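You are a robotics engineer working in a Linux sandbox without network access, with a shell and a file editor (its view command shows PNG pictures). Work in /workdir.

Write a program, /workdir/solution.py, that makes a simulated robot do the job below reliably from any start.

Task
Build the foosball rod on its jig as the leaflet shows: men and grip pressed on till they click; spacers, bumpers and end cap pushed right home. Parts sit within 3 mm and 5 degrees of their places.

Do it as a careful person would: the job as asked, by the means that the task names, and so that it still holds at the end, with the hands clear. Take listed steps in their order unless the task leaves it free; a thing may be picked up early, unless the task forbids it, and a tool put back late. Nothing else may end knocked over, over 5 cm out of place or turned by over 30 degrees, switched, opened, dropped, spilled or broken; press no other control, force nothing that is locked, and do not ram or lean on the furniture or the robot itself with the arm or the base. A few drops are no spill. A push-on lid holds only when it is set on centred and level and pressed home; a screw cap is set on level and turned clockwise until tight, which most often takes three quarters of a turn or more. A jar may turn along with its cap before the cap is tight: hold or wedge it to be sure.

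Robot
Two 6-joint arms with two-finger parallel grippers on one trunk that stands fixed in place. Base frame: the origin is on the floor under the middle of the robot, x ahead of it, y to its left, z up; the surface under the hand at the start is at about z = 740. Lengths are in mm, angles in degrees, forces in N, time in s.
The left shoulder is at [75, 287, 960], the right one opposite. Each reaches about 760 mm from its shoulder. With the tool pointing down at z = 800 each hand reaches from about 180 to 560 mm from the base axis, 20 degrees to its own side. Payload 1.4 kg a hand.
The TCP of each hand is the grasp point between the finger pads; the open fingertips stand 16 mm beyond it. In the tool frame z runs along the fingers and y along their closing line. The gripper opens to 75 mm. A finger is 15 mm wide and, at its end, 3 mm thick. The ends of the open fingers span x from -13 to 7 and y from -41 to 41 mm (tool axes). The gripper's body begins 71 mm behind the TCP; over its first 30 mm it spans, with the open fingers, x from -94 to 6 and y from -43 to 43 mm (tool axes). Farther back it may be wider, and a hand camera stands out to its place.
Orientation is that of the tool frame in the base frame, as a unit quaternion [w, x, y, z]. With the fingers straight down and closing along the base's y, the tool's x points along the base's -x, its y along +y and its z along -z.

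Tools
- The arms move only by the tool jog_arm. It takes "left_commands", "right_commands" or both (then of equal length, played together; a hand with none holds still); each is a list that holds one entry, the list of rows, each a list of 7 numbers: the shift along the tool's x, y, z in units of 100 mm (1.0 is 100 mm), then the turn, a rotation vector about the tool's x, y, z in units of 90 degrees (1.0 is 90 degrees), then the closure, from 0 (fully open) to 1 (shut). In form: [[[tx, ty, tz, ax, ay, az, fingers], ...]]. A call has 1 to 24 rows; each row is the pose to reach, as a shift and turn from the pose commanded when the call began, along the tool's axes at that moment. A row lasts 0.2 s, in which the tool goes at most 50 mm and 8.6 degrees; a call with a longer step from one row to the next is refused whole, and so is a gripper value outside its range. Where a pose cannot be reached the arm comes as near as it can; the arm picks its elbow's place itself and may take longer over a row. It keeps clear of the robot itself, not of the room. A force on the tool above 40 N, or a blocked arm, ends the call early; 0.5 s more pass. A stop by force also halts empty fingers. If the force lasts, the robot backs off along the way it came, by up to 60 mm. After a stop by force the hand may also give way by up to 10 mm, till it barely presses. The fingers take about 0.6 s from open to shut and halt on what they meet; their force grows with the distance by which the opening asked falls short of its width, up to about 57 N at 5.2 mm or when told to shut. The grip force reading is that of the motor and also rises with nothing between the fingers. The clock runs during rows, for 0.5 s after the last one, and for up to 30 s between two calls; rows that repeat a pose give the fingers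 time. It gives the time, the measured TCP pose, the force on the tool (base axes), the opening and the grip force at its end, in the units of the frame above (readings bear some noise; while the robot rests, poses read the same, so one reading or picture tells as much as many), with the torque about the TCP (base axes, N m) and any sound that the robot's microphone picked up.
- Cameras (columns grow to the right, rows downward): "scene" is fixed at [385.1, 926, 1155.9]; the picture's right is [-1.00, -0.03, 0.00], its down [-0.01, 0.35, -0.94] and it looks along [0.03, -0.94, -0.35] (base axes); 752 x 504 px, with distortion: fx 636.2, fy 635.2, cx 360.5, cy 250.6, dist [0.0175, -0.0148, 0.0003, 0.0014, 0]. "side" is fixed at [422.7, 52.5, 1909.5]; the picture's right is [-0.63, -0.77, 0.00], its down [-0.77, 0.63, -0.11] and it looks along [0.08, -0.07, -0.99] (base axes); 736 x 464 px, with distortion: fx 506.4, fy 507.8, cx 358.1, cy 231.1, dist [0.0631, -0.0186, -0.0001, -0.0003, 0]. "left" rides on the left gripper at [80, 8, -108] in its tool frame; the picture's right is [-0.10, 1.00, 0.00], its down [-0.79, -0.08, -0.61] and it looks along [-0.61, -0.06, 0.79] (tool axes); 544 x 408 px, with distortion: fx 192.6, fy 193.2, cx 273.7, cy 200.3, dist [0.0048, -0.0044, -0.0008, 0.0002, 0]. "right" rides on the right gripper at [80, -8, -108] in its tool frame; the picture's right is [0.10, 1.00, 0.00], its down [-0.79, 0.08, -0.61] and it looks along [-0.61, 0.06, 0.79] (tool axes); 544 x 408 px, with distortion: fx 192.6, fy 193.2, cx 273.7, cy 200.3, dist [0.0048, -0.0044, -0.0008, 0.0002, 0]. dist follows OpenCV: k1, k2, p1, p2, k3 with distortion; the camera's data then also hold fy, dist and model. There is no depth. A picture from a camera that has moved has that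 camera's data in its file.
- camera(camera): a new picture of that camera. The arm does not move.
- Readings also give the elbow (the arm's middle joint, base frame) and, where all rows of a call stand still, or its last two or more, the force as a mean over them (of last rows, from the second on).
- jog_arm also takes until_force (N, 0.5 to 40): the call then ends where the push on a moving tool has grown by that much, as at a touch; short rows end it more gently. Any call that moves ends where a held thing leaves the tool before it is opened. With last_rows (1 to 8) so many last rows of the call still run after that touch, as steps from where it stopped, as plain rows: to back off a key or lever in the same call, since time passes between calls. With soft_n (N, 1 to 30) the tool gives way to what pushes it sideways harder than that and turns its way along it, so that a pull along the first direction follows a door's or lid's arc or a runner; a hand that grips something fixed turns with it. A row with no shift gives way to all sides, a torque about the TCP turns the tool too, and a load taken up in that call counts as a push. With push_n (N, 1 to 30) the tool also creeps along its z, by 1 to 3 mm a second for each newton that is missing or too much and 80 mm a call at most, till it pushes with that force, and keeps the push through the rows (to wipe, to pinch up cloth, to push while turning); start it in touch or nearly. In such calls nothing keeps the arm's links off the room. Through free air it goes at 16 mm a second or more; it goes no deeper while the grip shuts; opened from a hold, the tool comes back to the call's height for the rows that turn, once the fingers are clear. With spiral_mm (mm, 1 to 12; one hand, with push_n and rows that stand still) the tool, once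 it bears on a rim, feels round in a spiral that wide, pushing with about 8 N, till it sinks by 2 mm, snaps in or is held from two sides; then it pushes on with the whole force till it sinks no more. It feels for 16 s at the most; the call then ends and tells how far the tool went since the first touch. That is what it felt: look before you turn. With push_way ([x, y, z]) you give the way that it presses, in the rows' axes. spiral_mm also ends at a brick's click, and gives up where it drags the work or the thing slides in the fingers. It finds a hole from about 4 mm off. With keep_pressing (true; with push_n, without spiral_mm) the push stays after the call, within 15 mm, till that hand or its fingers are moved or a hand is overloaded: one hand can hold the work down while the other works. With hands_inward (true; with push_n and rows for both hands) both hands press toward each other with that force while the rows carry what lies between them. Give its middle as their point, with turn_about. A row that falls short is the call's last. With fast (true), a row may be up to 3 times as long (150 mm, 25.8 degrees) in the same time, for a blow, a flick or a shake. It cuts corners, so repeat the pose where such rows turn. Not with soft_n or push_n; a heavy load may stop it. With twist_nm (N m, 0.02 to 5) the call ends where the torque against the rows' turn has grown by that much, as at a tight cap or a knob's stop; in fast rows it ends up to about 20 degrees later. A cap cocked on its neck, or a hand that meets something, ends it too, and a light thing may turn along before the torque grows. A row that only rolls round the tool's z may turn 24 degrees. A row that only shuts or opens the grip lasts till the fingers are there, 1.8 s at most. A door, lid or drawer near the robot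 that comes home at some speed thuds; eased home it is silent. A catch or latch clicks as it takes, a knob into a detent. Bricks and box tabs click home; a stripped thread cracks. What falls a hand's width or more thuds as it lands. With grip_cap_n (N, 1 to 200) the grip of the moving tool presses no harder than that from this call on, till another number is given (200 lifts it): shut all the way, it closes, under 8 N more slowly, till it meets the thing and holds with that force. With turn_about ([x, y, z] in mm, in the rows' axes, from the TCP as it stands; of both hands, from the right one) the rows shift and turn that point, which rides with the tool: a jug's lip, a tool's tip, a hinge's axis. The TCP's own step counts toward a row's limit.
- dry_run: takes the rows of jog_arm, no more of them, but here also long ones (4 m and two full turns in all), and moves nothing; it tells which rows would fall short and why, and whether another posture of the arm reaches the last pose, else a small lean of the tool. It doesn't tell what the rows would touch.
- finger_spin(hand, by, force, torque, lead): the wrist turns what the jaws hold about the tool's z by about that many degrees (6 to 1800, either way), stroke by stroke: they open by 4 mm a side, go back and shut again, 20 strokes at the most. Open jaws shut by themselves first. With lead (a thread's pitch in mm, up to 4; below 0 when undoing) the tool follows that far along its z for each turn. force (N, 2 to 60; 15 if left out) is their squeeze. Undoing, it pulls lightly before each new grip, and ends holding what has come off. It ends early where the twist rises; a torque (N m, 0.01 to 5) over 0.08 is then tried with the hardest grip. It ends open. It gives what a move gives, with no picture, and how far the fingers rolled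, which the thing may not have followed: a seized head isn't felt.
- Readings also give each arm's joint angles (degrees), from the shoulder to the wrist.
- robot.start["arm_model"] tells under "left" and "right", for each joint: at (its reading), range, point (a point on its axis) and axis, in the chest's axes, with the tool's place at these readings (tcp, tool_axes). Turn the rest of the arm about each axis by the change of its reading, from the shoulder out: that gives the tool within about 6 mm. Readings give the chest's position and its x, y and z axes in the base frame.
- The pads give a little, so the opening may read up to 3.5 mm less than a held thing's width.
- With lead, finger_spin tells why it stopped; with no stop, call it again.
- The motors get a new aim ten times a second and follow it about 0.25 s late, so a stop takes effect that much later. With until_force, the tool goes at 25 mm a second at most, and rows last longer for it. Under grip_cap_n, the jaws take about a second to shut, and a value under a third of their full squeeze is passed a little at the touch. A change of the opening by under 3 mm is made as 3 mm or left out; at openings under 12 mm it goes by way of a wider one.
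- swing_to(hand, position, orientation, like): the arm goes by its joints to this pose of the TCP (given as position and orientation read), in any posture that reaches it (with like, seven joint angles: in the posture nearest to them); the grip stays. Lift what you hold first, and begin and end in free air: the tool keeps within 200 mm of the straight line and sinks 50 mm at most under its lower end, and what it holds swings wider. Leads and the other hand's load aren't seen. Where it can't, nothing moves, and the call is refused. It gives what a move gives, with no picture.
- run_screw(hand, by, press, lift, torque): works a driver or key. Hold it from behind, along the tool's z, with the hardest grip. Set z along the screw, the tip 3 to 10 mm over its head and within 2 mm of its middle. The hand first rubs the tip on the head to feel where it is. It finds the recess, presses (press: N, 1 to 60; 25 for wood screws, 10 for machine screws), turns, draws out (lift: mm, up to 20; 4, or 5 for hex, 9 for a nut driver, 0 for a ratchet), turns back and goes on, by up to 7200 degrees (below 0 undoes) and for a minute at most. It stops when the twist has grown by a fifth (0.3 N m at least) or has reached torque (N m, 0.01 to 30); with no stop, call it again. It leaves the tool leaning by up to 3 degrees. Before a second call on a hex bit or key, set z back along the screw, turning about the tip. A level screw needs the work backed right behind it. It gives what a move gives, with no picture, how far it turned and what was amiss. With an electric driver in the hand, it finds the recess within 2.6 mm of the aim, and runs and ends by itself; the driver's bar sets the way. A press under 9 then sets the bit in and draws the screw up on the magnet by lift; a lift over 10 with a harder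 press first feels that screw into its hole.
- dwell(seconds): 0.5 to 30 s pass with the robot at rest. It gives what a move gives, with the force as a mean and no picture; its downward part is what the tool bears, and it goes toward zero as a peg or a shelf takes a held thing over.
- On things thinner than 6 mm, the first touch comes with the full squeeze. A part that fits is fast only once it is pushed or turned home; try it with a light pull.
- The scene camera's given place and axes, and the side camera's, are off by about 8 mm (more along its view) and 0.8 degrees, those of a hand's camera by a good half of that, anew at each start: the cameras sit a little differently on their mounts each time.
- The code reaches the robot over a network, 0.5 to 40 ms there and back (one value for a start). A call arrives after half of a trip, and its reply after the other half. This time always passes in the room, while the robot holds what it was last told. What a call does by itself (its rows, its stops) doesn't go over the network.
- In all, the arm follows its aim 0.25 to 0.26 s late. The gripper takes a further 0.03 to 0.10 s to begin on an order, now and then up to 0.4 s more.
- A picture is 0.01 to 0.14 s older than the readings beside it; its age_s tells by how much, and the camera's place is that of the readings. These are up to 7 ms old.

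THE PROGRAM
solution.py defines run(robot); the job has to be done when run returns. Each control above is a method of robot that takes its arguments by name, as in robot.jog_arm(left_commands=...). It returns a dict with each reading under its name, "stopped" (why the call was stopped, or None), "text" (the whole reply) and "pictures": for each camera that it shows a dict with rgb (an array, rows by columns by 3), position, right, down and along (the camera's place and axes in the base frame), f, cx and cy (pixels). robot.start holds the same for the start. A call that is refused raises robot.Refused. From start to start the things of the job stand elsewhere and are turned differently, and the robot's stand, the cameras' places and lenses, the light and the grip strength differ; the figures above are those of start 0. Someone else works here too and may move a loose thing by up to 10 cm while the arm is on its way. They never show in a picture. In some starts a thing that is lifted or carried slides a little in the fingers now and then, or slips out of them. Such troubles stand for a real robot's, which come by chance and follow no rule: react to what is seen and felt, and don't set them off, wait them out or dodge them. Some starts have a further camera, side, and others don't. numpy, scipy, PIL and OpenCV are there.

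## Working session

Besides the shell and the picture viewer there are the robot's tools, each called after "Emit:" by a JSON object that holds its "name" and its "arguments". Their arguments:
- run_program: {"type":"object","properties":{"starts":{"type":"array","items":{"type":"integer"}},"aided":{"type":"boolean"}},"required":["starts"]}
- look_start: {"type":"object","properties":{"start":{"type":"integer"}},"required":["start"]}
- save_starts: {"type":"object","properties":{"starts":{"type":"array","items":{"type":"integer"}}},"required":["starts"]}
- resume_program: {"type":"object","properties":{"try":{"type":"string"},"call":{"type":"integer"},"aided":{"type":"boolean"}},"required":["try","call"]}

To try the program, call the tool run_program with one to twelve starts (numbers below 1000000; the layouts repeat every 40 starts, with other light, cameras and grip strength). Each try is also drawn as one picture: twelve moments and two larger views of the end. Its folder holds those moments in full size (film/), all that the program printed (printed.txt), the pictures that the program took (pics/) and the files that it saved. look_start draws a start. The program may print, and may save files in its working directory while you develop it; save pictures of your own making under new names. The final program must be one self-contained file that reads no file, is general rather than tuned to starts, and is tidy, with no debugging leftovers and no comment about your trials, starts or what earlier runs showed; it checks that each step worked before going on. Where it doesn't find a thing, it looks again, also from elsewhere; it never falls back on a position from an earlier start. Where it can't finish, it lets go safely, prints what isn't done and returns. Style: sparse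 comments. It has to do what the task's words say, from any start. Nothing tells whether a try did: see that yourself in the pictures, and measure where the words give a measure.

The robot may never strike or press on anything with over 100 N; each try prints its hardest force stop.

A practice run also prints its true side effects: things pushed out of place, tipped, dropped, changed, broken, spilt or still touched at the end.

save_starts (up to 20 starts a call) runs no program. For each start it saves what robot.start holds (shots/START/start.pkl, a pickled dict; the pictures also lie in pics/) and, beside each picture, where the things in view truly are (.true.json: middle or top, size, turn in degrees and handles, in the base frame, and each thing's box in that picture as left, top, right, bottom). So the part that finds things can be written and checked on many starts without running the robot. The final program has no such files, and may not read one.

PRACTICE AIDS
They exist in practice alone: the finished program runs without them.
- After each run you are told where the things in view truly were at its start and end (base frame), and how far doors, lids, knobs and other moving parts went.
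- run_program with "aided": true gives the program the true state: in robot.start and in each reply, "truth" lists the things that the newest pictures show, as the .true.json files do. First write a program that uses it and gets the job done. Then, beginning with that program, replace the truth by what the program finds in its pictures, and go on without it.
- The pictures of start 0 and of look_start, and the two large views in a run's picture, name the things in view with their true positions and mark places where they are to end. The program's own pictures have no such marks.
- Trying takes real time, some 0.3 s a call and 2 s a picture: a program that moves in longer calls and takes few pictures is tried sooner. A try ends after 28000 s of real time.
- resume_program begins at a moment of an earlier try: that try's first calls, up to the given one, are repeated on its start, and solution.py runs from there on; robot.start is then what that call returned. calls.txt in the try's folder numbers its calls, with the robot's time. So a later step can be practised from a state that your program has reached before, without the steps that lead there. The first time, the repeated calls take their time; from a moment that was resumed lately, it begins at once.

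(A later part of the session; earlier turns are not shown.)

```bash
cd /workdir; cat src/e_plan.py src/f_find.py
```

```text
# ---------------------------------------------------------------- room for the hand

def skin(corners, step):
    """Points on the faces of an axis-parallel box."""
    low, high = corners.min(0), corners.max(0)
    points = grid(*(np.linspace(a, b, int((b - a) / step) + 2) for a, b in zip(low, high)))
    return points[((points == low) | (points == high)).any(1)]


def finger_points(width):
    z, share, s, outer = grid((16, 13, 9, 4, -2, -9, -17, -27, -37, -47, -58), np.linspace(0, 1, 7), (-1, 1), (0, 1)).T
    back, thick = -6.2 - 1.19 * (16 - z), 1.7 + 0.275 * (16 - z)
    return np.c_[7 + share * (back - 7), s * (width / 2 + outer * thick), z]


def body_points(width):
    wide = max(43, width / 2 + 27)
    return np.r_[skin(box(-94, 7, -wide, wide, -101, -62), 22), skin(box(68, 94, -20, 20, -122, -95), 14),
                 skin(box(-80, -8, -35, 35, -200, -120), 45)]


class Relief:
    """The heights of what stands on the table, on a millimetre grid, with the leaflet as a slope behind the jig."""

    CORNER = np.array([-400, -760])

    def __init__(self, bodies):
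        self.top, self.maps = np.zeros((1520, 760), np.float32), {}
        for p in sorted((carry(M, p) for shape, M in bodies for p in shape.parts), key=lambda p: p[:, 2].max()):
            outline = cv2.convexHull(np.round((p[:, :2] - self.CORNER) * 8).astype(np.int32))
            cv2.fillConvexPoly(self.top, outline, float(p[:, 2].max()), shift=3)
        self.top[360:-360] = np.maximum(self.top[360:-360], np.clip((np.arange(760) + self.CORNER[0] - 145) * 2.2, 0, 330))

    def clearance(self, points, margin):
        """How far the lowest of the points is over whatever lies within margin mm of it."""
        if margin not in self.maps:
            form = cv2.MORPH_ELLIPSE if margin < 5 else cv2.MORPH_RECT
            self.maps[margin] = cv2.dilate(self.top, cv2.getStructuringElement(form, (2 * margin + 1,) * 2))
        x, y = (np.clip(points[..., k] - self.CORNER[k] + 0.5, 0, self.top.shape[1 - k] - 1).astype(np.int32) for k in (0, 1))
        return (points[..., 2] - self.maps[margin][y, x]).min(-1)

    def crowding(self, tools, width):
        """A cost that grows as the hand at each pose nears other things and is infinite where it would hit them."""
        fingers, body = carry(tools, finger_points(width)), carry(tools, body_points(width))
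        return (np.where((self.clearance(fingers, 0) < -0.5) | (self.clearance(body, 8) < 4), np.inf, 0)
                + 0.8 * (self.clearance(fingers, 2) < -0.5) + 0.2 * (self.clearance(fingers, 4) < -0.5))


def tool_at(tip, lean, yaw=0, tilt=0):
    """Tool poses with the middle of the fingertips at tip, leaning away from the camera, tilted sideways and turned."""
    return pose(tip, rz(yaw) @ rx(tilt) @ ry(-np.asarray(lean, float)) @ DOWN) @ pose([-0.4, 0, -16])


def upward(tool):
    """The steepest way that keeps the jaws on either side of what is between them."""
    return unit(EZ - tool[:3, 1] * tool[2, 1])


def access(arm, tools, relief, openings):
    """The cost of bringing the open hand down to each pose."""
    cost = arm.strain(tools)
    good = np.isfinite(cost)
    if good.any():
        cost[good] += arm.strain(shifted(tools[good], EZ * 40))
    openings = np.broadcast_to(openings, cost.shape)
    for opening in np.unique(openings):
        good = np.isfinite(cost) & (openings == opening)
        if good.any():
            cost[good] += relief.crowding(tools[good], opening)
    return cost


class Grasps:
    """Ways to take a thing: tool poses in its frame, costs, openings, and which of them suit its fitting."""

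    def __init__(self, *families):
        columns = zip(*([tools, *np.broadcast_arrays(*rest, tools[:, 0, 0])[:3]] for tools, *rest in families))
        self.tools, self.costs, self.openings, self.final = map(np.concatenate, columns)


def shell_grasps(kind):
    """Best across the torso with the camera over the foot, clear of walls and rod; else askew, or by legs or foot."""
    floor = -14 if kind == "plain" else 0
    lean = np.array([0, 6, 12, 20, 28, 35, 41, 46, 50])
    x = -1 + 0 * lean if kind == "plain" else np.interp(lean, (0, 35, 50), (-18, -11.5, -10.5))
    tips = np.c_[x, 0 * x, floor + (1.5 if kind == "plain" else 2.5) + 6.6 * sin(lean)]
    families = [(tool_at(tips, lean), np.abs(lean - 20) / 100 + extra, opening, True) for opening, extra in ((44, 0), (37, 0.5))]
    for x, width, extra in ((-4, 30, 0.1), (-36, 20, 0.8), (-66, 22, 1.6)):
        for skew in (0, 20, 35, 50):
            lean, yaw, way = grid((-20, -10, 0, 12, 25, 36, 45, 52), (0, 180), {-skew, skew}).T
            tips = np.c_[x + 0 * lean, 0 * lean, floor + 1.5 + 6.6 * np.abs(sin(lean))]
            opening = min(75, round((width + 16 * sin(skew)) / cos(skew) + 11))
            families.append((tool_at(tips, lean, yaw + way), np.abs(lean - 10) / 100 + extra + skew / 15, opening, False))
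    return Grasps(*families)


def tube_grasps(kind):
    """Across the sides, at a slant to the axis that is small for fitting; else, for a ring, by its faces."""
    shape, ways = SHAPES[kind], []
    for slant, lead, cost in ((10, 0.4, 0), (0, 0.4, 0.1), (20, 0.4, 0.1), (-15, 0.4, 1), (30, 0.4, 1), (40, 0.2, 1.2), (50, 0.2, 1.5),
                              (40, 0.7, 1.6), (50, 0.7, 1.9), (70, 0.2, 3), (90, 0.2, 3), (70, 0.9, 3.3), (90, 0.9, 3.3)):
        tip = pose([-7 * cos(slant), 0, shape.half * (1 - lead) - 6.6 * cos(slant)], ry(slant - 90))
        ways.append((tip, cost, 2 * shape.radius, slant <= 50))
        ways.append((rx(180) @ tip, cost + 0.5 * (not shape.bore), 2 * shape.radius, slant <= (50 if shape.bore else 10)))
    if shape.bore:
        ways += [(rx(flip) @ pose([-2, 0, 0], ry(-90) @ rz(90)), 3, 2 * shape.half, False) for flip in (0, 180)]
    return Grasps(*((rz(np.arange(0, 360, 15)) @ tip @ pose([-0.4, 0, -16]), cost + tight, round(width + room), suits)
                    for tip, cost, width, suits in ways for room, tight in ((14, 0), (7, 0.5))))


def as_gripped(kind, M):
    """How a tube at M in the tool's frame lies once the jaws have shut: its mouth leads and its x points to the hand."""
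    axis = M[:3, 2]
    if abs(axis[1]) > 0.7:
        return pose(place(M) * [1, 0, 1], np.c_[-EZ, -EX, EY])
    axis = unit(axis * [1, 0, 1])
    if SHAPES[kind].bore and axis[0] + 0.3 * axis[2] < 0:
        axis = -axis
    y = EY if axis[0] + 0.3 * axis[2] > 0 else -EY
    return pose(place(M) * [1, 0, 1], np.c_[np.cross(y, axis), y, axis])


def on_rod(s, y, roll):
    """Poses of a tube on that side of the rod, its z inward and its x leaning from upright toward the robot."""
    return pose(np.multiply.outer(y, s * EY) + AXIS * EZ, ry(-np.asarray(roll, float)) @ pose(R=np.c_[EZ, -s * EX, -s * EY]))


GRASPS = {kind: tube_grasps(kind) if kind in TUBES else shell_grasps(kind) for kind in SHAPES if kind != "rod"}
BARE = Relief([])


def hand_points(arm):
    """Points on the hand and what it holds, in the tool's frame."""
    points = [finger_points(max(arm.width, arm.opening))[::3], body_points(75)]
    return np.vstack(points + ([carry(arm.in_hand, arm.held.shape.hull)] if arm.held else []))


def route(arm, M, relief):
    """Poses that lead up, across and down to M, high enough to pass over everything."""
    here, points = arm.goal, hand_points(arm)
    qa, qb = arm.solve(here)[0], arm.solve(M)[0]
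    count = int(max(norm(place(M) - place(here)) / 40, np.abs(qb - qa).max() / 7)) + 2
    share = (0.5 - 0.5 * cos(np.arange(count + 1) * 180 / count)) * 0.4 + np.linspace(0, 0.6, count + 1)
    path = pose(place(here) + np.outer(share, place(M) - place(here)), arm.model(qa + np.outer(share, qb - qa), arm.errors))
    lack = 22 - relief.clearance(carry(path, points), 16)
    if lack.max() > 0:
        path[:, 2, 3] = np.maximum(path[:, 2, 3], (path[:, 2, 3] + lack)[lack > 0].max())
    up, down = (int(d / 22 + 0.8) for d in (path[0, 2, 3] - here[2, 3], path[-1, 2, 3] - M[2, 3]))
    return [*(between(here, path[0], up) if up else []), *path, *([path[-1], *between(path[-1], M, down)] if down else []), M, M]


def viewpoint(arm, point, distance, relief, yaws=(0, -30, 30)):
    """A tool pose whose camera sees the point from as steeply above as the arm allows."""
    lean, yaw, far = grid(np.arange(-15, 46, 7.5), yaws, (1, 1.2)).T
    R = rz(yaw) @ ry(-lean) @ DOWN
    sight = R[:, :3, :3] @ arm.mount[:3, :3] @ unit(np.array([0, -0.33, 1]))
    tools = pose(point - sight * (distance * far)[:, None] - R[:, :3, :3] @ place(arm.mount), R)
    cost = arm.strain(tools) + np.abs(lean) / 40 + np.abs(yaw - yaws[0]) / 150 + (far - 1) * 3
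    cost[relief.clearance(carry(tools, hand_points(arm)), 16) < 15] = np.inf
    return tools[cost.argmin()] if np.isfinite(cost.min()) else None


# ---------------------------------------------------------------- finding things

WOOD_COLOUR = np.array([1, 0.81, 0.6], np.float32)


class Thing:
    def __init__(self, kind, M):
        self.kind, self.shape, self.pose, self.fitted = kind, SHAPES[kind], M, False

    @property
    def body(self):
        return self.shape, self.pose

    def threaded(self, s):
        """Whether a tube is on that side of the fitted rod."""
        x, y, z = place(self.pose)
        return np.hypot(x, z - AXIS) < 5 and 250 < s * y < ROD_END + self.shape.half


def find_jig(view):
    """Poses of the jig in the base frame that suit the view, best first."""
    bodies = [(JIG, np.eye(4)), (ROD, ROD_REST)]
    gx, gy = (cv2.Sobel(view.bright, cv2.CV_32F, *d) / 8 for d in ((1, 0), (0, 1)))
    a, b = (cv2.GaussianBlur(c / (gx * gx + gy * gy + 0.02 ** 2), (0, 0), 1.5) for c in (gx * gx - gy * gy, 2 * gx * gy))
    trials = grid(np.arange(-60, 61, 6), np.arange(-72, 73, 8), (-16, 0, 16), (-2.4, -0.8, 0.8, 2.4))
    found = []
    for x, y in grid((480, 600, 720), (-130, 20, 170)):
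        edges = Edges(view, [(s, pose([x, y, 740]) @ M) for s, M in bodies], most=300)
        if len(edges.uv) > 100:
            poses, (u, v) = pose(trials[:, :3] + [x, y, 740], rz(trials[:, 3])), edges.across.T
            uv = view.project(carry(poses, edges.points - [x, y, 740]))
            score = ((view.sample(a, uv) * (u * u - v * v) + view.sample(b, uv) * 2 * u * v) * view.inside(uv)).mean(1)
            found.append((score.max(), poses[score.argmax()]))
    fits = [(Fit([view], [(s, J @ M) for s, M in bodies], place(J), spread((10, 10, 8), (0.8, 0.8, 1)), most=500), J)
            for _, J in sorted(found, key=lambda f: -f[0])[:4]]
    return [fit.move @ J for fit, J in sorted(fits, key=lambda f: -f[0].score)]


def colours(view):
    """How red, white and black each pixel is, from 0 to 1, against the colour of the wood."""
    if not hasattr(view, "masks"):
        uv = view.project(grid(np.arange(-210, 70, 8), np.arange(-560, 561, 8), [0]))
        view.free = 1 - cv2.dilate(view.outline(view.hand), np.ones((5, 5))).astype(np.float32)
        u, v = uv[view.inside(uv)].astype(int).T
        rgb = cv2.GaussianBlur(view.rgb.astype(np.float32), (0, 0), 0.6)
        wood = rgb[v, u][view.free[v, u] > 0]
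        wood = np.median(wood if len(wood) > 20 else rgb.reshape(-1, 3), 0)
        r, g, b = np.moveaxis(rgb / wood * WOOD_COLOUR, 2, 0)
        # Differences between the channels aren't changed by sheen.
        tan, red, light = (r - b) / 0.4, (r - 1.8 * g + 0.8 * b) / (r - 0.5 * g + 0.1), (r + g + b) / WOOD_COLOUR.sum()
        woody = ((tan > 0.5) & (red < 0.15)).astype(np.float32)
        tan, light = (c * (cv2.blur(woody, (61, 61)) + 0.02) / (cv2.blur(c * woody, (61, 61)) + 0.02) for c in (tan, light))
        view.masks = {RED: np.clip((red - 0.08) / 0.14, 0, 1) * np.clip((r - g - 0.08) / 0.08, 0, 1),
                      WHITE: np.clip((0.6 - tan / np.maximum(light, 1)) / 0.25, 0, 1) * np.clip((light - 0.8) / 0.2, 0, 1),
                      BLACK: np.clip((0.46 - tan) / 0.24, 0, 1) * np.clip((0.95 - light) / 0.2, 0, 1)}
    return view.masks


def plan_view(views, material, z, step):
    """The share of that colour at each place on the table, as seen on the plane at height z, and the places."""
    xs, ys = np.arange(-300, 170, step), np.arange(-680, 680, step)
    points = np.stack([*np.meshgrid(xs, ys), np.full((len(ys), len(xs)), z)], -1)
    total, weight = 0, 1e-12
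    for view in views:
        uv, mask = view.project(points), colours(view)[material]
        far = norm(points - view.eye, axis=-1)
        w = view.inside(uv) * view.sample(view.free, uv) * (view.eye[2] / far) ** 4 * (300 / far) ** 2
        total, weight = total + w * view.sample(mask, uv), weight + w
    return (total / weight).astype(np.float32), points


def best_views(views, points, count=2):
    """The views that show most of the points, and largest."""
    def worth(view):
        colours(view)
        uv = view.project(points)
        return (view.inside(uv) * view.sample(view.free, uv)).mean() ** 2 / norm(view.eye - points.mean(0))
    return sorted(views, key=worth, reverse=True)[:count]


def find_shells(views, others, known=()):
    """The shells that lie flat on the table and aren't among the known ones."""
    red, points = plan_view(views, RED, 8, 2.5)
    white = plan_view(views, WHITE, 14, 2.5)[0]
    for thing in known:
        for part in thing.shape.parts:
            corners = (carry(thing.pose, part) - points[0, 0])[:, :2] / 2.5
            cv2.fillConvexPoly(red, cv2.convexHull(np.round(corners).astype(np.int32)), 0)
    red = np.maximum(red, white * (cv2.dilate(red, np.ones((7, 7))) > 0.6))
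    forms, scores = [], []
    for yaw in range(0, 360, 6):
        form = np.zeros((69, 69), np.uint8)
        for part in SHAPES["plain"].parts:
            cv2.fillConvexPoly(form, cv2.convexHull(np.round((carry(rz(yaw), part)[:, :2] / 2.5 + 34) * 8).astype(np.int32)), 1, shift=3)
        forms.append(form)
        scores.append(cv2.filter2D(red, -1, (form * 1.6 - 0.6 * cv2.dilate(form, np.ones((7, 7)))) / form.sum(), borderType=0))
    scores, found = np.array(scores), []
    while scores.max() > 0.42 and len(found) < 12:
        k, j, i = np.unravel_index(scores.argmax(), scores.shape)
        M = pose(points[j, i] * [1, 1, 0], rz(6 * k))
        stripes = (carry(M, grid((-11, 10.5), np.arange(-9, 10, 3), [0])) - points[0, 0])[:, 1::-1] / 2.5
        striped = ndimage.map_coordinates(cv2.dilate(white, np.ones((3, 3))), stripes.T, order=1).mean() > 0.3
        thing = Thing("striped", M) if striped else Thing("plain", shifted(M, EZ * 14))
        best = best_views(views, carry(M, thing.shape.hull))
        fit = Fit(best, [thing.body], carry(M, [-18, 0, 7]), spread((4, 4, 1), (1, 1, 4)), [*others, *(t.body for t in [*known, *found])], most=300)
        print(f"   shell {thing.kind} {place(M)[:2]} {6 * k} match {scores.max():.2f} fit {fit.score:.2f} {fit.count} {fit.x.round(1)}")  #D
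        thing.pose = fit.move @ thing.pose
        found.append(thing)
        taken = np.zeros_like(red)
        taken[j, i] = 1
        taken = cv2.filter2D(taken, -1, forms[k][::-1, ::-1].astype(np.float32), borderType=0)
        j0, j1 = max(j - 70, 0), j + 70
        for form, score in zip(forms, scores):
            score[j0:j1] -= 2 * cv2.filter2D(taken[j0:j1], -1, form / form.sum(), borderType=0)
    return found


def along(centre, axis):
    """The pose of a tube with that middle and axis, its y level."""
    y = unit(np.cross(EZ + [1e-6, 0, 0], axis))
    return pose(centre, np.stack([np.cross(y, axis), y, axis], -1))


def evidence(view, material, others):
    """For each pixel, 1 where it has that colour, -1 where it hasn't and 0 where that tells nothing."""
    mask = colours(view)[material]
    table = np.zeros(mask.shape, np.uint8)
    rim = np.r_[grid(np.linspace(-246, 150, 30), (-595, 595), [0]), grid((-246, 150), np.linspace(-595, 595, 60), [0])]
    cv2.fillConvexPoly(table, cv2.convexHull(view.project(rim).astype(np.int32)), 1)
    alike = [(shape, M) for shape, M in others if material in shape.material or shape is ROD
             or (material == WHITE and shape is SHAPES["striped"])]
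    return (2 * mask - 1) * view.free * table * (1 - cv2.dilate(view.outline(alike), np.ones((2, 2))))


def match_tube(shape, views, signs, others, centre, axis=None, scatter=6):
    """The pose near centre at which the tube's outline covers most of its colour and least else, and that score."""
    rng, size, samples = np.random.default_rng(0), np.hypot(shape.radius, shape.half), []
    for view, sign in zip(views, signs):
        far = norm(view.eye - centre)
        across = unit(np.cross(view.eye - centre, [EX, np.cross(view.eye - centre, EX)]))
        disc = rng.permutation(grid(*[np.linspace(-1, 1, 34)] * 2))
        points = centre + disc[norm(disc, axis=1) < 1] @ across * (size + 2 * scatter)
        uv, rays = view.project(points), unit(points - view.eye)
        value = view.sample(sign, uv) * view.inside(uv) * (cast(others, view.eye, rays)[0] > far - 4)
        samples.append((view.eye, rays[value != 0].astype(np.float32), value[value != 0] * ((size + 2 * scatter) * 2 / 33) ** 2))

    def score(trials):
        c, a = trials[:, :3].astype(np.float32), unit(trials[:, 3:]).astype(np.float32)
        lowest = c[:, 2] - shape.half * np.abs(a[:, 2]) - shape.radius * np.hypot(a[:, 0], a[:, 1])
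        total = -10 * np.minimum(lowest, 0) ** 2
        for eye, rays, value in samples:
            w = eye.astype(np.float32) - c
            s, slope = (w * a).sum(1, keepdims=True), a @ rays.T + 1e-7
            A, B, C = 1.00001 - slope ** 2, w @ rays.T - s * slope, (w * w).sum(1, keepdims=True) - s * s
            t0, t1 = (-shape.half - s) / slope, (shape.half - s) / slope
            nearest, first, last = (np.sqrt(np.abs((A * t + 2 * B) * t + C))
                                    for t in (np.clip(-B / A, np.minimum(t0, t1), np.maximum(t0, t1)), t0, t1))
            cover = np.clip(np.minimum(shape.radius - nearest, np.maximum(first, last) - shape.bore + 9 * (not shape.bore)) * 0.7 + 0.5, 0, 1)
            total = total + cover @ value / len(samples)
        return total / (np.pi * shape.radius * (shape.radius / 2 + shape.half))

    axes = rng.standard_normal((400, 3)) * ([1, 1, 0.2] if shape.half > 20 else 1)
    axes = unit(axes if axis is None else axis + axes * 0.2)
    trials = np.c_[centre + rng.standard_normal((400, 3)) * scatter * 0.6, axes]
    for k in range(7):
        best = trials[np.argsort(-score(trials))[:max(8, 30 - 5 * k)]]
        noise = rng.standard_normal((160, 6)) * np.r_[[scatter * 0.5] * 3, [3 / size] * 3] * 0.68 ** k
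        trials = np.r_[best, best[rng.integers(len(best), size=160)] + noise]
        trials[:, 3:] = unit(trials[:, 3:])
    return along(best[0, :3], best[0, 3:]), float(score(best[:1])[0])


def find_tubes(kinds, views, others):
    """Rings, cap and grip of the wanted kinds, wherever their colour isn't accounted for by the other bodies."""
    found = []
    points = grid(np.arange(-240, 140, 4), np.arange(-580, 581, 4), (12, 26))
    for group in (["grip"], ["spacer"], ["bumper", "cap"]):
        wanted = [kind for kind in kinds if kind in group]
        while wanted:
            bodies, material = [*others, *(t.body for t in found)], SHAPES[wanted[0]].material[0]
            signs = {view: evidence(view, material, bodies) for view in views}
            votes, weight, size = 0, 2e-4, 26 if group == ["grip"] else 9
            for view, sign in signs.items():
                uv, far = view.project(points), norm(points - view.eye, axis=1)
                w = view.inside(uv) * view.sample(view.free, uv) * (view.eye[2] / far) ** 2 * (200 / far) ** 2
                blurred = cv2.GaussianBlur(np.maximum(sign, 0), (0, 0), size * view.f[0] / view.eye[2] * 0.6)
                votes, weight = votes + w * view.sample(blurred, uv), weight + w + 0.01
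            if (votes / weight).max() < 0.1:
                break
            centre = points[(votes / weight).argmax()]
            best = best_views(views, centre + box(-20, 20, -20, 20, -10, 10), 3)
            options = [(*match_tube(SHAPES[kind], best, [signs[v] for v in best], bodies, centre, scatter=size * 0.7), kind)
                       for kind in sorted(set(wanted))]
            print("   tube", centre, [(k, place(M).round(), M[:3, 2].round(1), round(s, 2)) for M, s, k in options])  #D
            M, score, kind = max(options, key=lambda o: o[1] * SHAPES[o[2]].radius * (SHAPES[o[2]].radius / 2 + SHAPES[o[2]].half))
            if score < 0.25:
                break
            found.append(Thing(kind, M))
            wanted.remove(kind)
    return found
```

```bash
cd /workdir; cat src/g_job.py
```

```text
# ---------------------------------------------------------------- seeing, moving and handling

PIVOT = np.array([0, 0, 9.0])
SLIP = spread((3, 0.5, 4), (1, 10, 1))
SQUEEZE = {"spacer": 30, "bumper": 12, "cap": 12, "grip": 25}


class Cell:
    """The two arms, what is known of the things, and the skills that all steps share."""

    def __init__(self, robot):
        self.robot, self.arms = robot, [Arm(robot, name) for name in SIDE]
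        self.things, self.rod = [], Thing("rod", ROD_REST)

    def loose(self, kind=None):
        return [t for t in self.things if not t.fitted and kind in (None, t.kind)]

    def bodies(self, but=()):
        held = [arm.held for arm in self.arms]
        return [(JIG, np.eye(4)), *(t.body for t in [self.rod, *self.things] if t not in but and t not in held)]

    def relief(self, *but):
        return Relief(self.bodies(but))

    # -------- seeing

    def check_hold(self, arm, view, wide):
        """Sees how the held thing sits: near where it was taken, or else within the wide prior."""
        thing, shape = arm.held, arm.held.shape
        if thing.kind in TUBES and shape.material[0] == BLACK and abs(arm.taken[1, 2]) < 0.7:
            shape = tube_shape(*TUBES[thing.kind], squash=min(1, arm.width / 2 / shape.radius))
        narrow = spread((0.5, 0.2, 1.3), (0.3, 2, 0.3)) if thing.kind in TUBES else spread((1.2, 0.5, 1.2), (1, 3, 1))
        view.pose, view.hand = arm.mount, hand_bodies(np.eye(4), arm.width)
        fit = Fit([view], [(shape, arm.taken)], PIVOT, narrow, most=500)
        print(f"    in hand {fit.score:.2f} {fit.count} {fit.x.round(1)}")  #D
        if wide is not None:
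            slid = Fit([view], [(shape, arm.taken)], PIVOT, wide, most=500)
            if slid.score > max(fit.score + 0.1, 0.35):
                print(f"    SLID {slid.score:.2f} {slid.count} {slid.x.round(1)}")  #D
                arm.in_hand = arm.taken = slid.move @ arm.taken
                return
        if fit.score > 0.3:
            arm.in_hand = fit.move @ arm.taken

    def look(self, arm, wide=None):
        """Takes a picture, and from it how the held thing sits and where the hand is."""
        view = arm.view()
        if arm.held and arm.held is not self.rod:
            self.still_held(arm)
            self.check_hold(arm, view, wide)
        loose = self.loose()
        fit = arm.locate(view, arm.q, arm.width, self.bodies(loose), [t.body for t in loose if t is not arm.held])
        print(f"    look {arm.name} {fit.score:.2f} {fit.count} {fit.x.round(1)} sd {np.sqrt(np.diag(fit.cov))[:3].round(2)}")  #D
        if arm.held and arm.held is not self.rod:
            arm.held.pose = arm.tool @ arm.in_hand
        return view

    def still_held(self, arm):
        if arm.width < 5:
            thing, arm.held = arm.held, None
            raise Trouble(f"the {thing.kind} slipped out of the hand")

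    def refind(self, thing, view, slack):
        fit = best_fit([view], [thing.body], carry(thing.pose, thing.shape.hull.mean(0)), slack, self.bodies([thing]))
        print(f"    refind {fit.score:.2f} {fit.count} {fit.x.round(1)}")  #D
        if fit.score < 0.4:
            raise Trouble(f"the {thing.kind} isn't where it was expected")
        thing.pose = fit.move @ thing.pose

    def survey(self):
        """Finds the jig, how each arm errs, and the loose parts."""
        jig = find_jig(View(self.robot.start["pictures"]["scene"]))[0]
        print("jig", place(jig).round())  #D
        views = []
        for arm in self.arms:
            arm.base = inv(jig)
            arm.stay()
        for arm in self.arms:
            shots = []
            for y, opening in ((110, 75), (290, 30), (440, 55)):
                self.travel(arm, viewpoint(arm, np.array([-105, y * arm.s, 0]), 320, self.relief()), opening)
                shots.append((arm.view(), arm.q, arm.width))
                arm.find_fingers(shots[-1][0], arm.width)
            print("mount", gap(arm.mount, arm.told_mount).round(1))  #D
            for shot in shots + shots[:1]:
                fit = arm.locate(*shot, self.bodies(), [])
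                print(f"    survey {arm.name} {fit.score:.2f} {fit.count} {fit.x.round(1)}")  #D
            views += [shot[0] for shot in shots]
            arm.stay()
        self.list_parts(views)
        return views

    def missing(self):
        kinds = ["plain", "striped"] * 5 + ["spacer", "bumper"] * 2 + ["cap", "grip"]
        for thing in self.things:
            if thing.kind in kinds:
                kinds.remove(thing.kind)
        return kinds

    def list_parts(self, views):
        if {"plain", "striped"} & set(self.missing()):
            self.things += find_shells(views, self.bodies(), [t for t in self.things if t.kind not in TUBES])
        self.things += find_tubes(self.missing(), views, self.bodies())
        print("missing", self.missing())  #D

    def take_stock(self):
        """Looks for all loose parts anew, and from more places while some are missing."""
        self.things, views = [t for t in self.things if t.fitted], []
        for x, distance, ys in ((-105, 320, (110, 290, 440)), (20, 260, (80, 260, 430)), (-150, 220, (70, 230, 390, 520))):
            for arm in self.arms:
                for y in ys:
                    M = viewpoint(arm, np.array([x, y * arm.s, 0]), distance, self.relief())
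                    if M is not None:
                        self.travel(arm, M, 75)
                        views.append(self.look(arm))
            self.list_parts(views)
            if not self.missing():
                return

    # -------- moving

    def park(self, arm):
        home = arm.base @ pose([270, 390 * arm.s, 960], DOWN)
        if norm(place(home) - place(arm.goal)) > 30:
            arm.trim = np.zeros(6)
            arm.follow(route(arm, home, self.relief()))

    def travel(self, arm, M, opening=None):
        for other in self.arms:
            if other is not arm and arm.s * (M[1, 3] - other.goal[1, 3]) < 330:
                self.park(other)
        path = route(arm, M, self.relief())
        if opening is not None:
            arm.opening = opening
        arm.trim = np.zeros(6)
        if arm.follow(path)["stopped"]:
            raise Trouble("the hand was stopped on its way")
        print("    travel", gap(arm.tool, M).round(1))  #D
        # A miss in free air tells how far the robot's commanded pose has strayed from the one kept here.
        share = 1 if norm(gap(arm.tool, M) * [1, 1, 1, 3, 3, 3]) > 9 else 0.3
        arm.aim = links(joints(arm.aim, arm.s)[0] + (arm.q - arm.asked) * share, arm.s)[-1]

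    def take(self, arm, thing, grasp, opening):
        """Comes down on the thing, watching it, and shuts the jaws."""
        slack = spread((3, 3, 1.5), 6) if thing.kind in TUBES else spread((3, 3, 0.7), (1, 1, 3))
        tool = thing.pose @ grasp
        up = upward(tool)
        self.travel(arm, shifted(tool @ pose([0, 0, -25]), up * 35), opening)
        self.refind(thing, self.look(arm), slack)
        arm.slide(shifted(thing.pose @ grasp, up * 18), 20)
        self.refind(thing, self.look(arm), slack / 2)
        tool = thing.pose @ grasp
        settle({arm: shifted(tool, up * 18)}, (1.2, 1.2, 4), 2)
        arm.slide(tool, 6)
        settle({arm: tool}, (1.5, 2, 1.5), 2)
        reply = arm.grip(0, SQUEEZE.get(thing.kind, 200))
        print("    gripped", arm.width, reply[arm.name + "_gripper_force"], gap(arm.tool, tool).round(1))  #D
        if arm.width < 6:
            raise Trouble(f"the jaws missed the {thing.kind}")
        M = inv(arm.tool) @ thing.pose
        arm.held, arm.trim = thing, np.zeros(6)
        arm.in_hand = arm.taken = as_gripped(thing.kind, M) if thing.kind in TUBES else M

    def pick(self, arm, thing, grasp, opening):
        self.take(arm, thing, grasp, opening)
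        arm.slide(shifted(arm.goal, EZ * 30))
        skew = 0 if thing.kind in TUBES else angle(*np.abs(grasp[1::-1, 1]))
        self.look(arm, spread((2, 1 + skew / 20, 2), (2, 6, 2 + skew * 0.6)))

    def let_go(self, arm):
        thing = arm.held
        thing.pose = arm.tool @ arm.in_hand
        arm.stay()
        arm.follow([arm.goal])
        wide = 2 * thing.shape.radius if thing.kind in TUBES and abs(arm.in_hand[1, 2]) < 0.7 else arm.width
        arm.grip(wide + 9)
        arm.held, up = None, upward(arm.goal)
        arm.follow([*arm.way(shifted(arm.goal, up * 22), 7)[:-1], *[shifted(arm.goal @ pose([0, 0, -15]), up * 35)] * 2])
        return thing

    def put_down(self, arm, spot):
        self.travel(arm, shifted(spot @ inv(arm.in_hand), EZ * 20))
        self.look(arm, SLIP)
        if arm.held.kind in TUBES:
            settle({arm: shifted(spot @ inv(arm.in_hand), EZ * 12)}, (1.5, 1.5, 4), 2)
        arm.slide(shifted(spot @ inv(arm.in_hand), -EZ * 4), 6)
        thing = self.let_go(arm)
        self.refind(thing, self.look(arm), spread((3, 3, 1.5), (3, 3, 4)))
```

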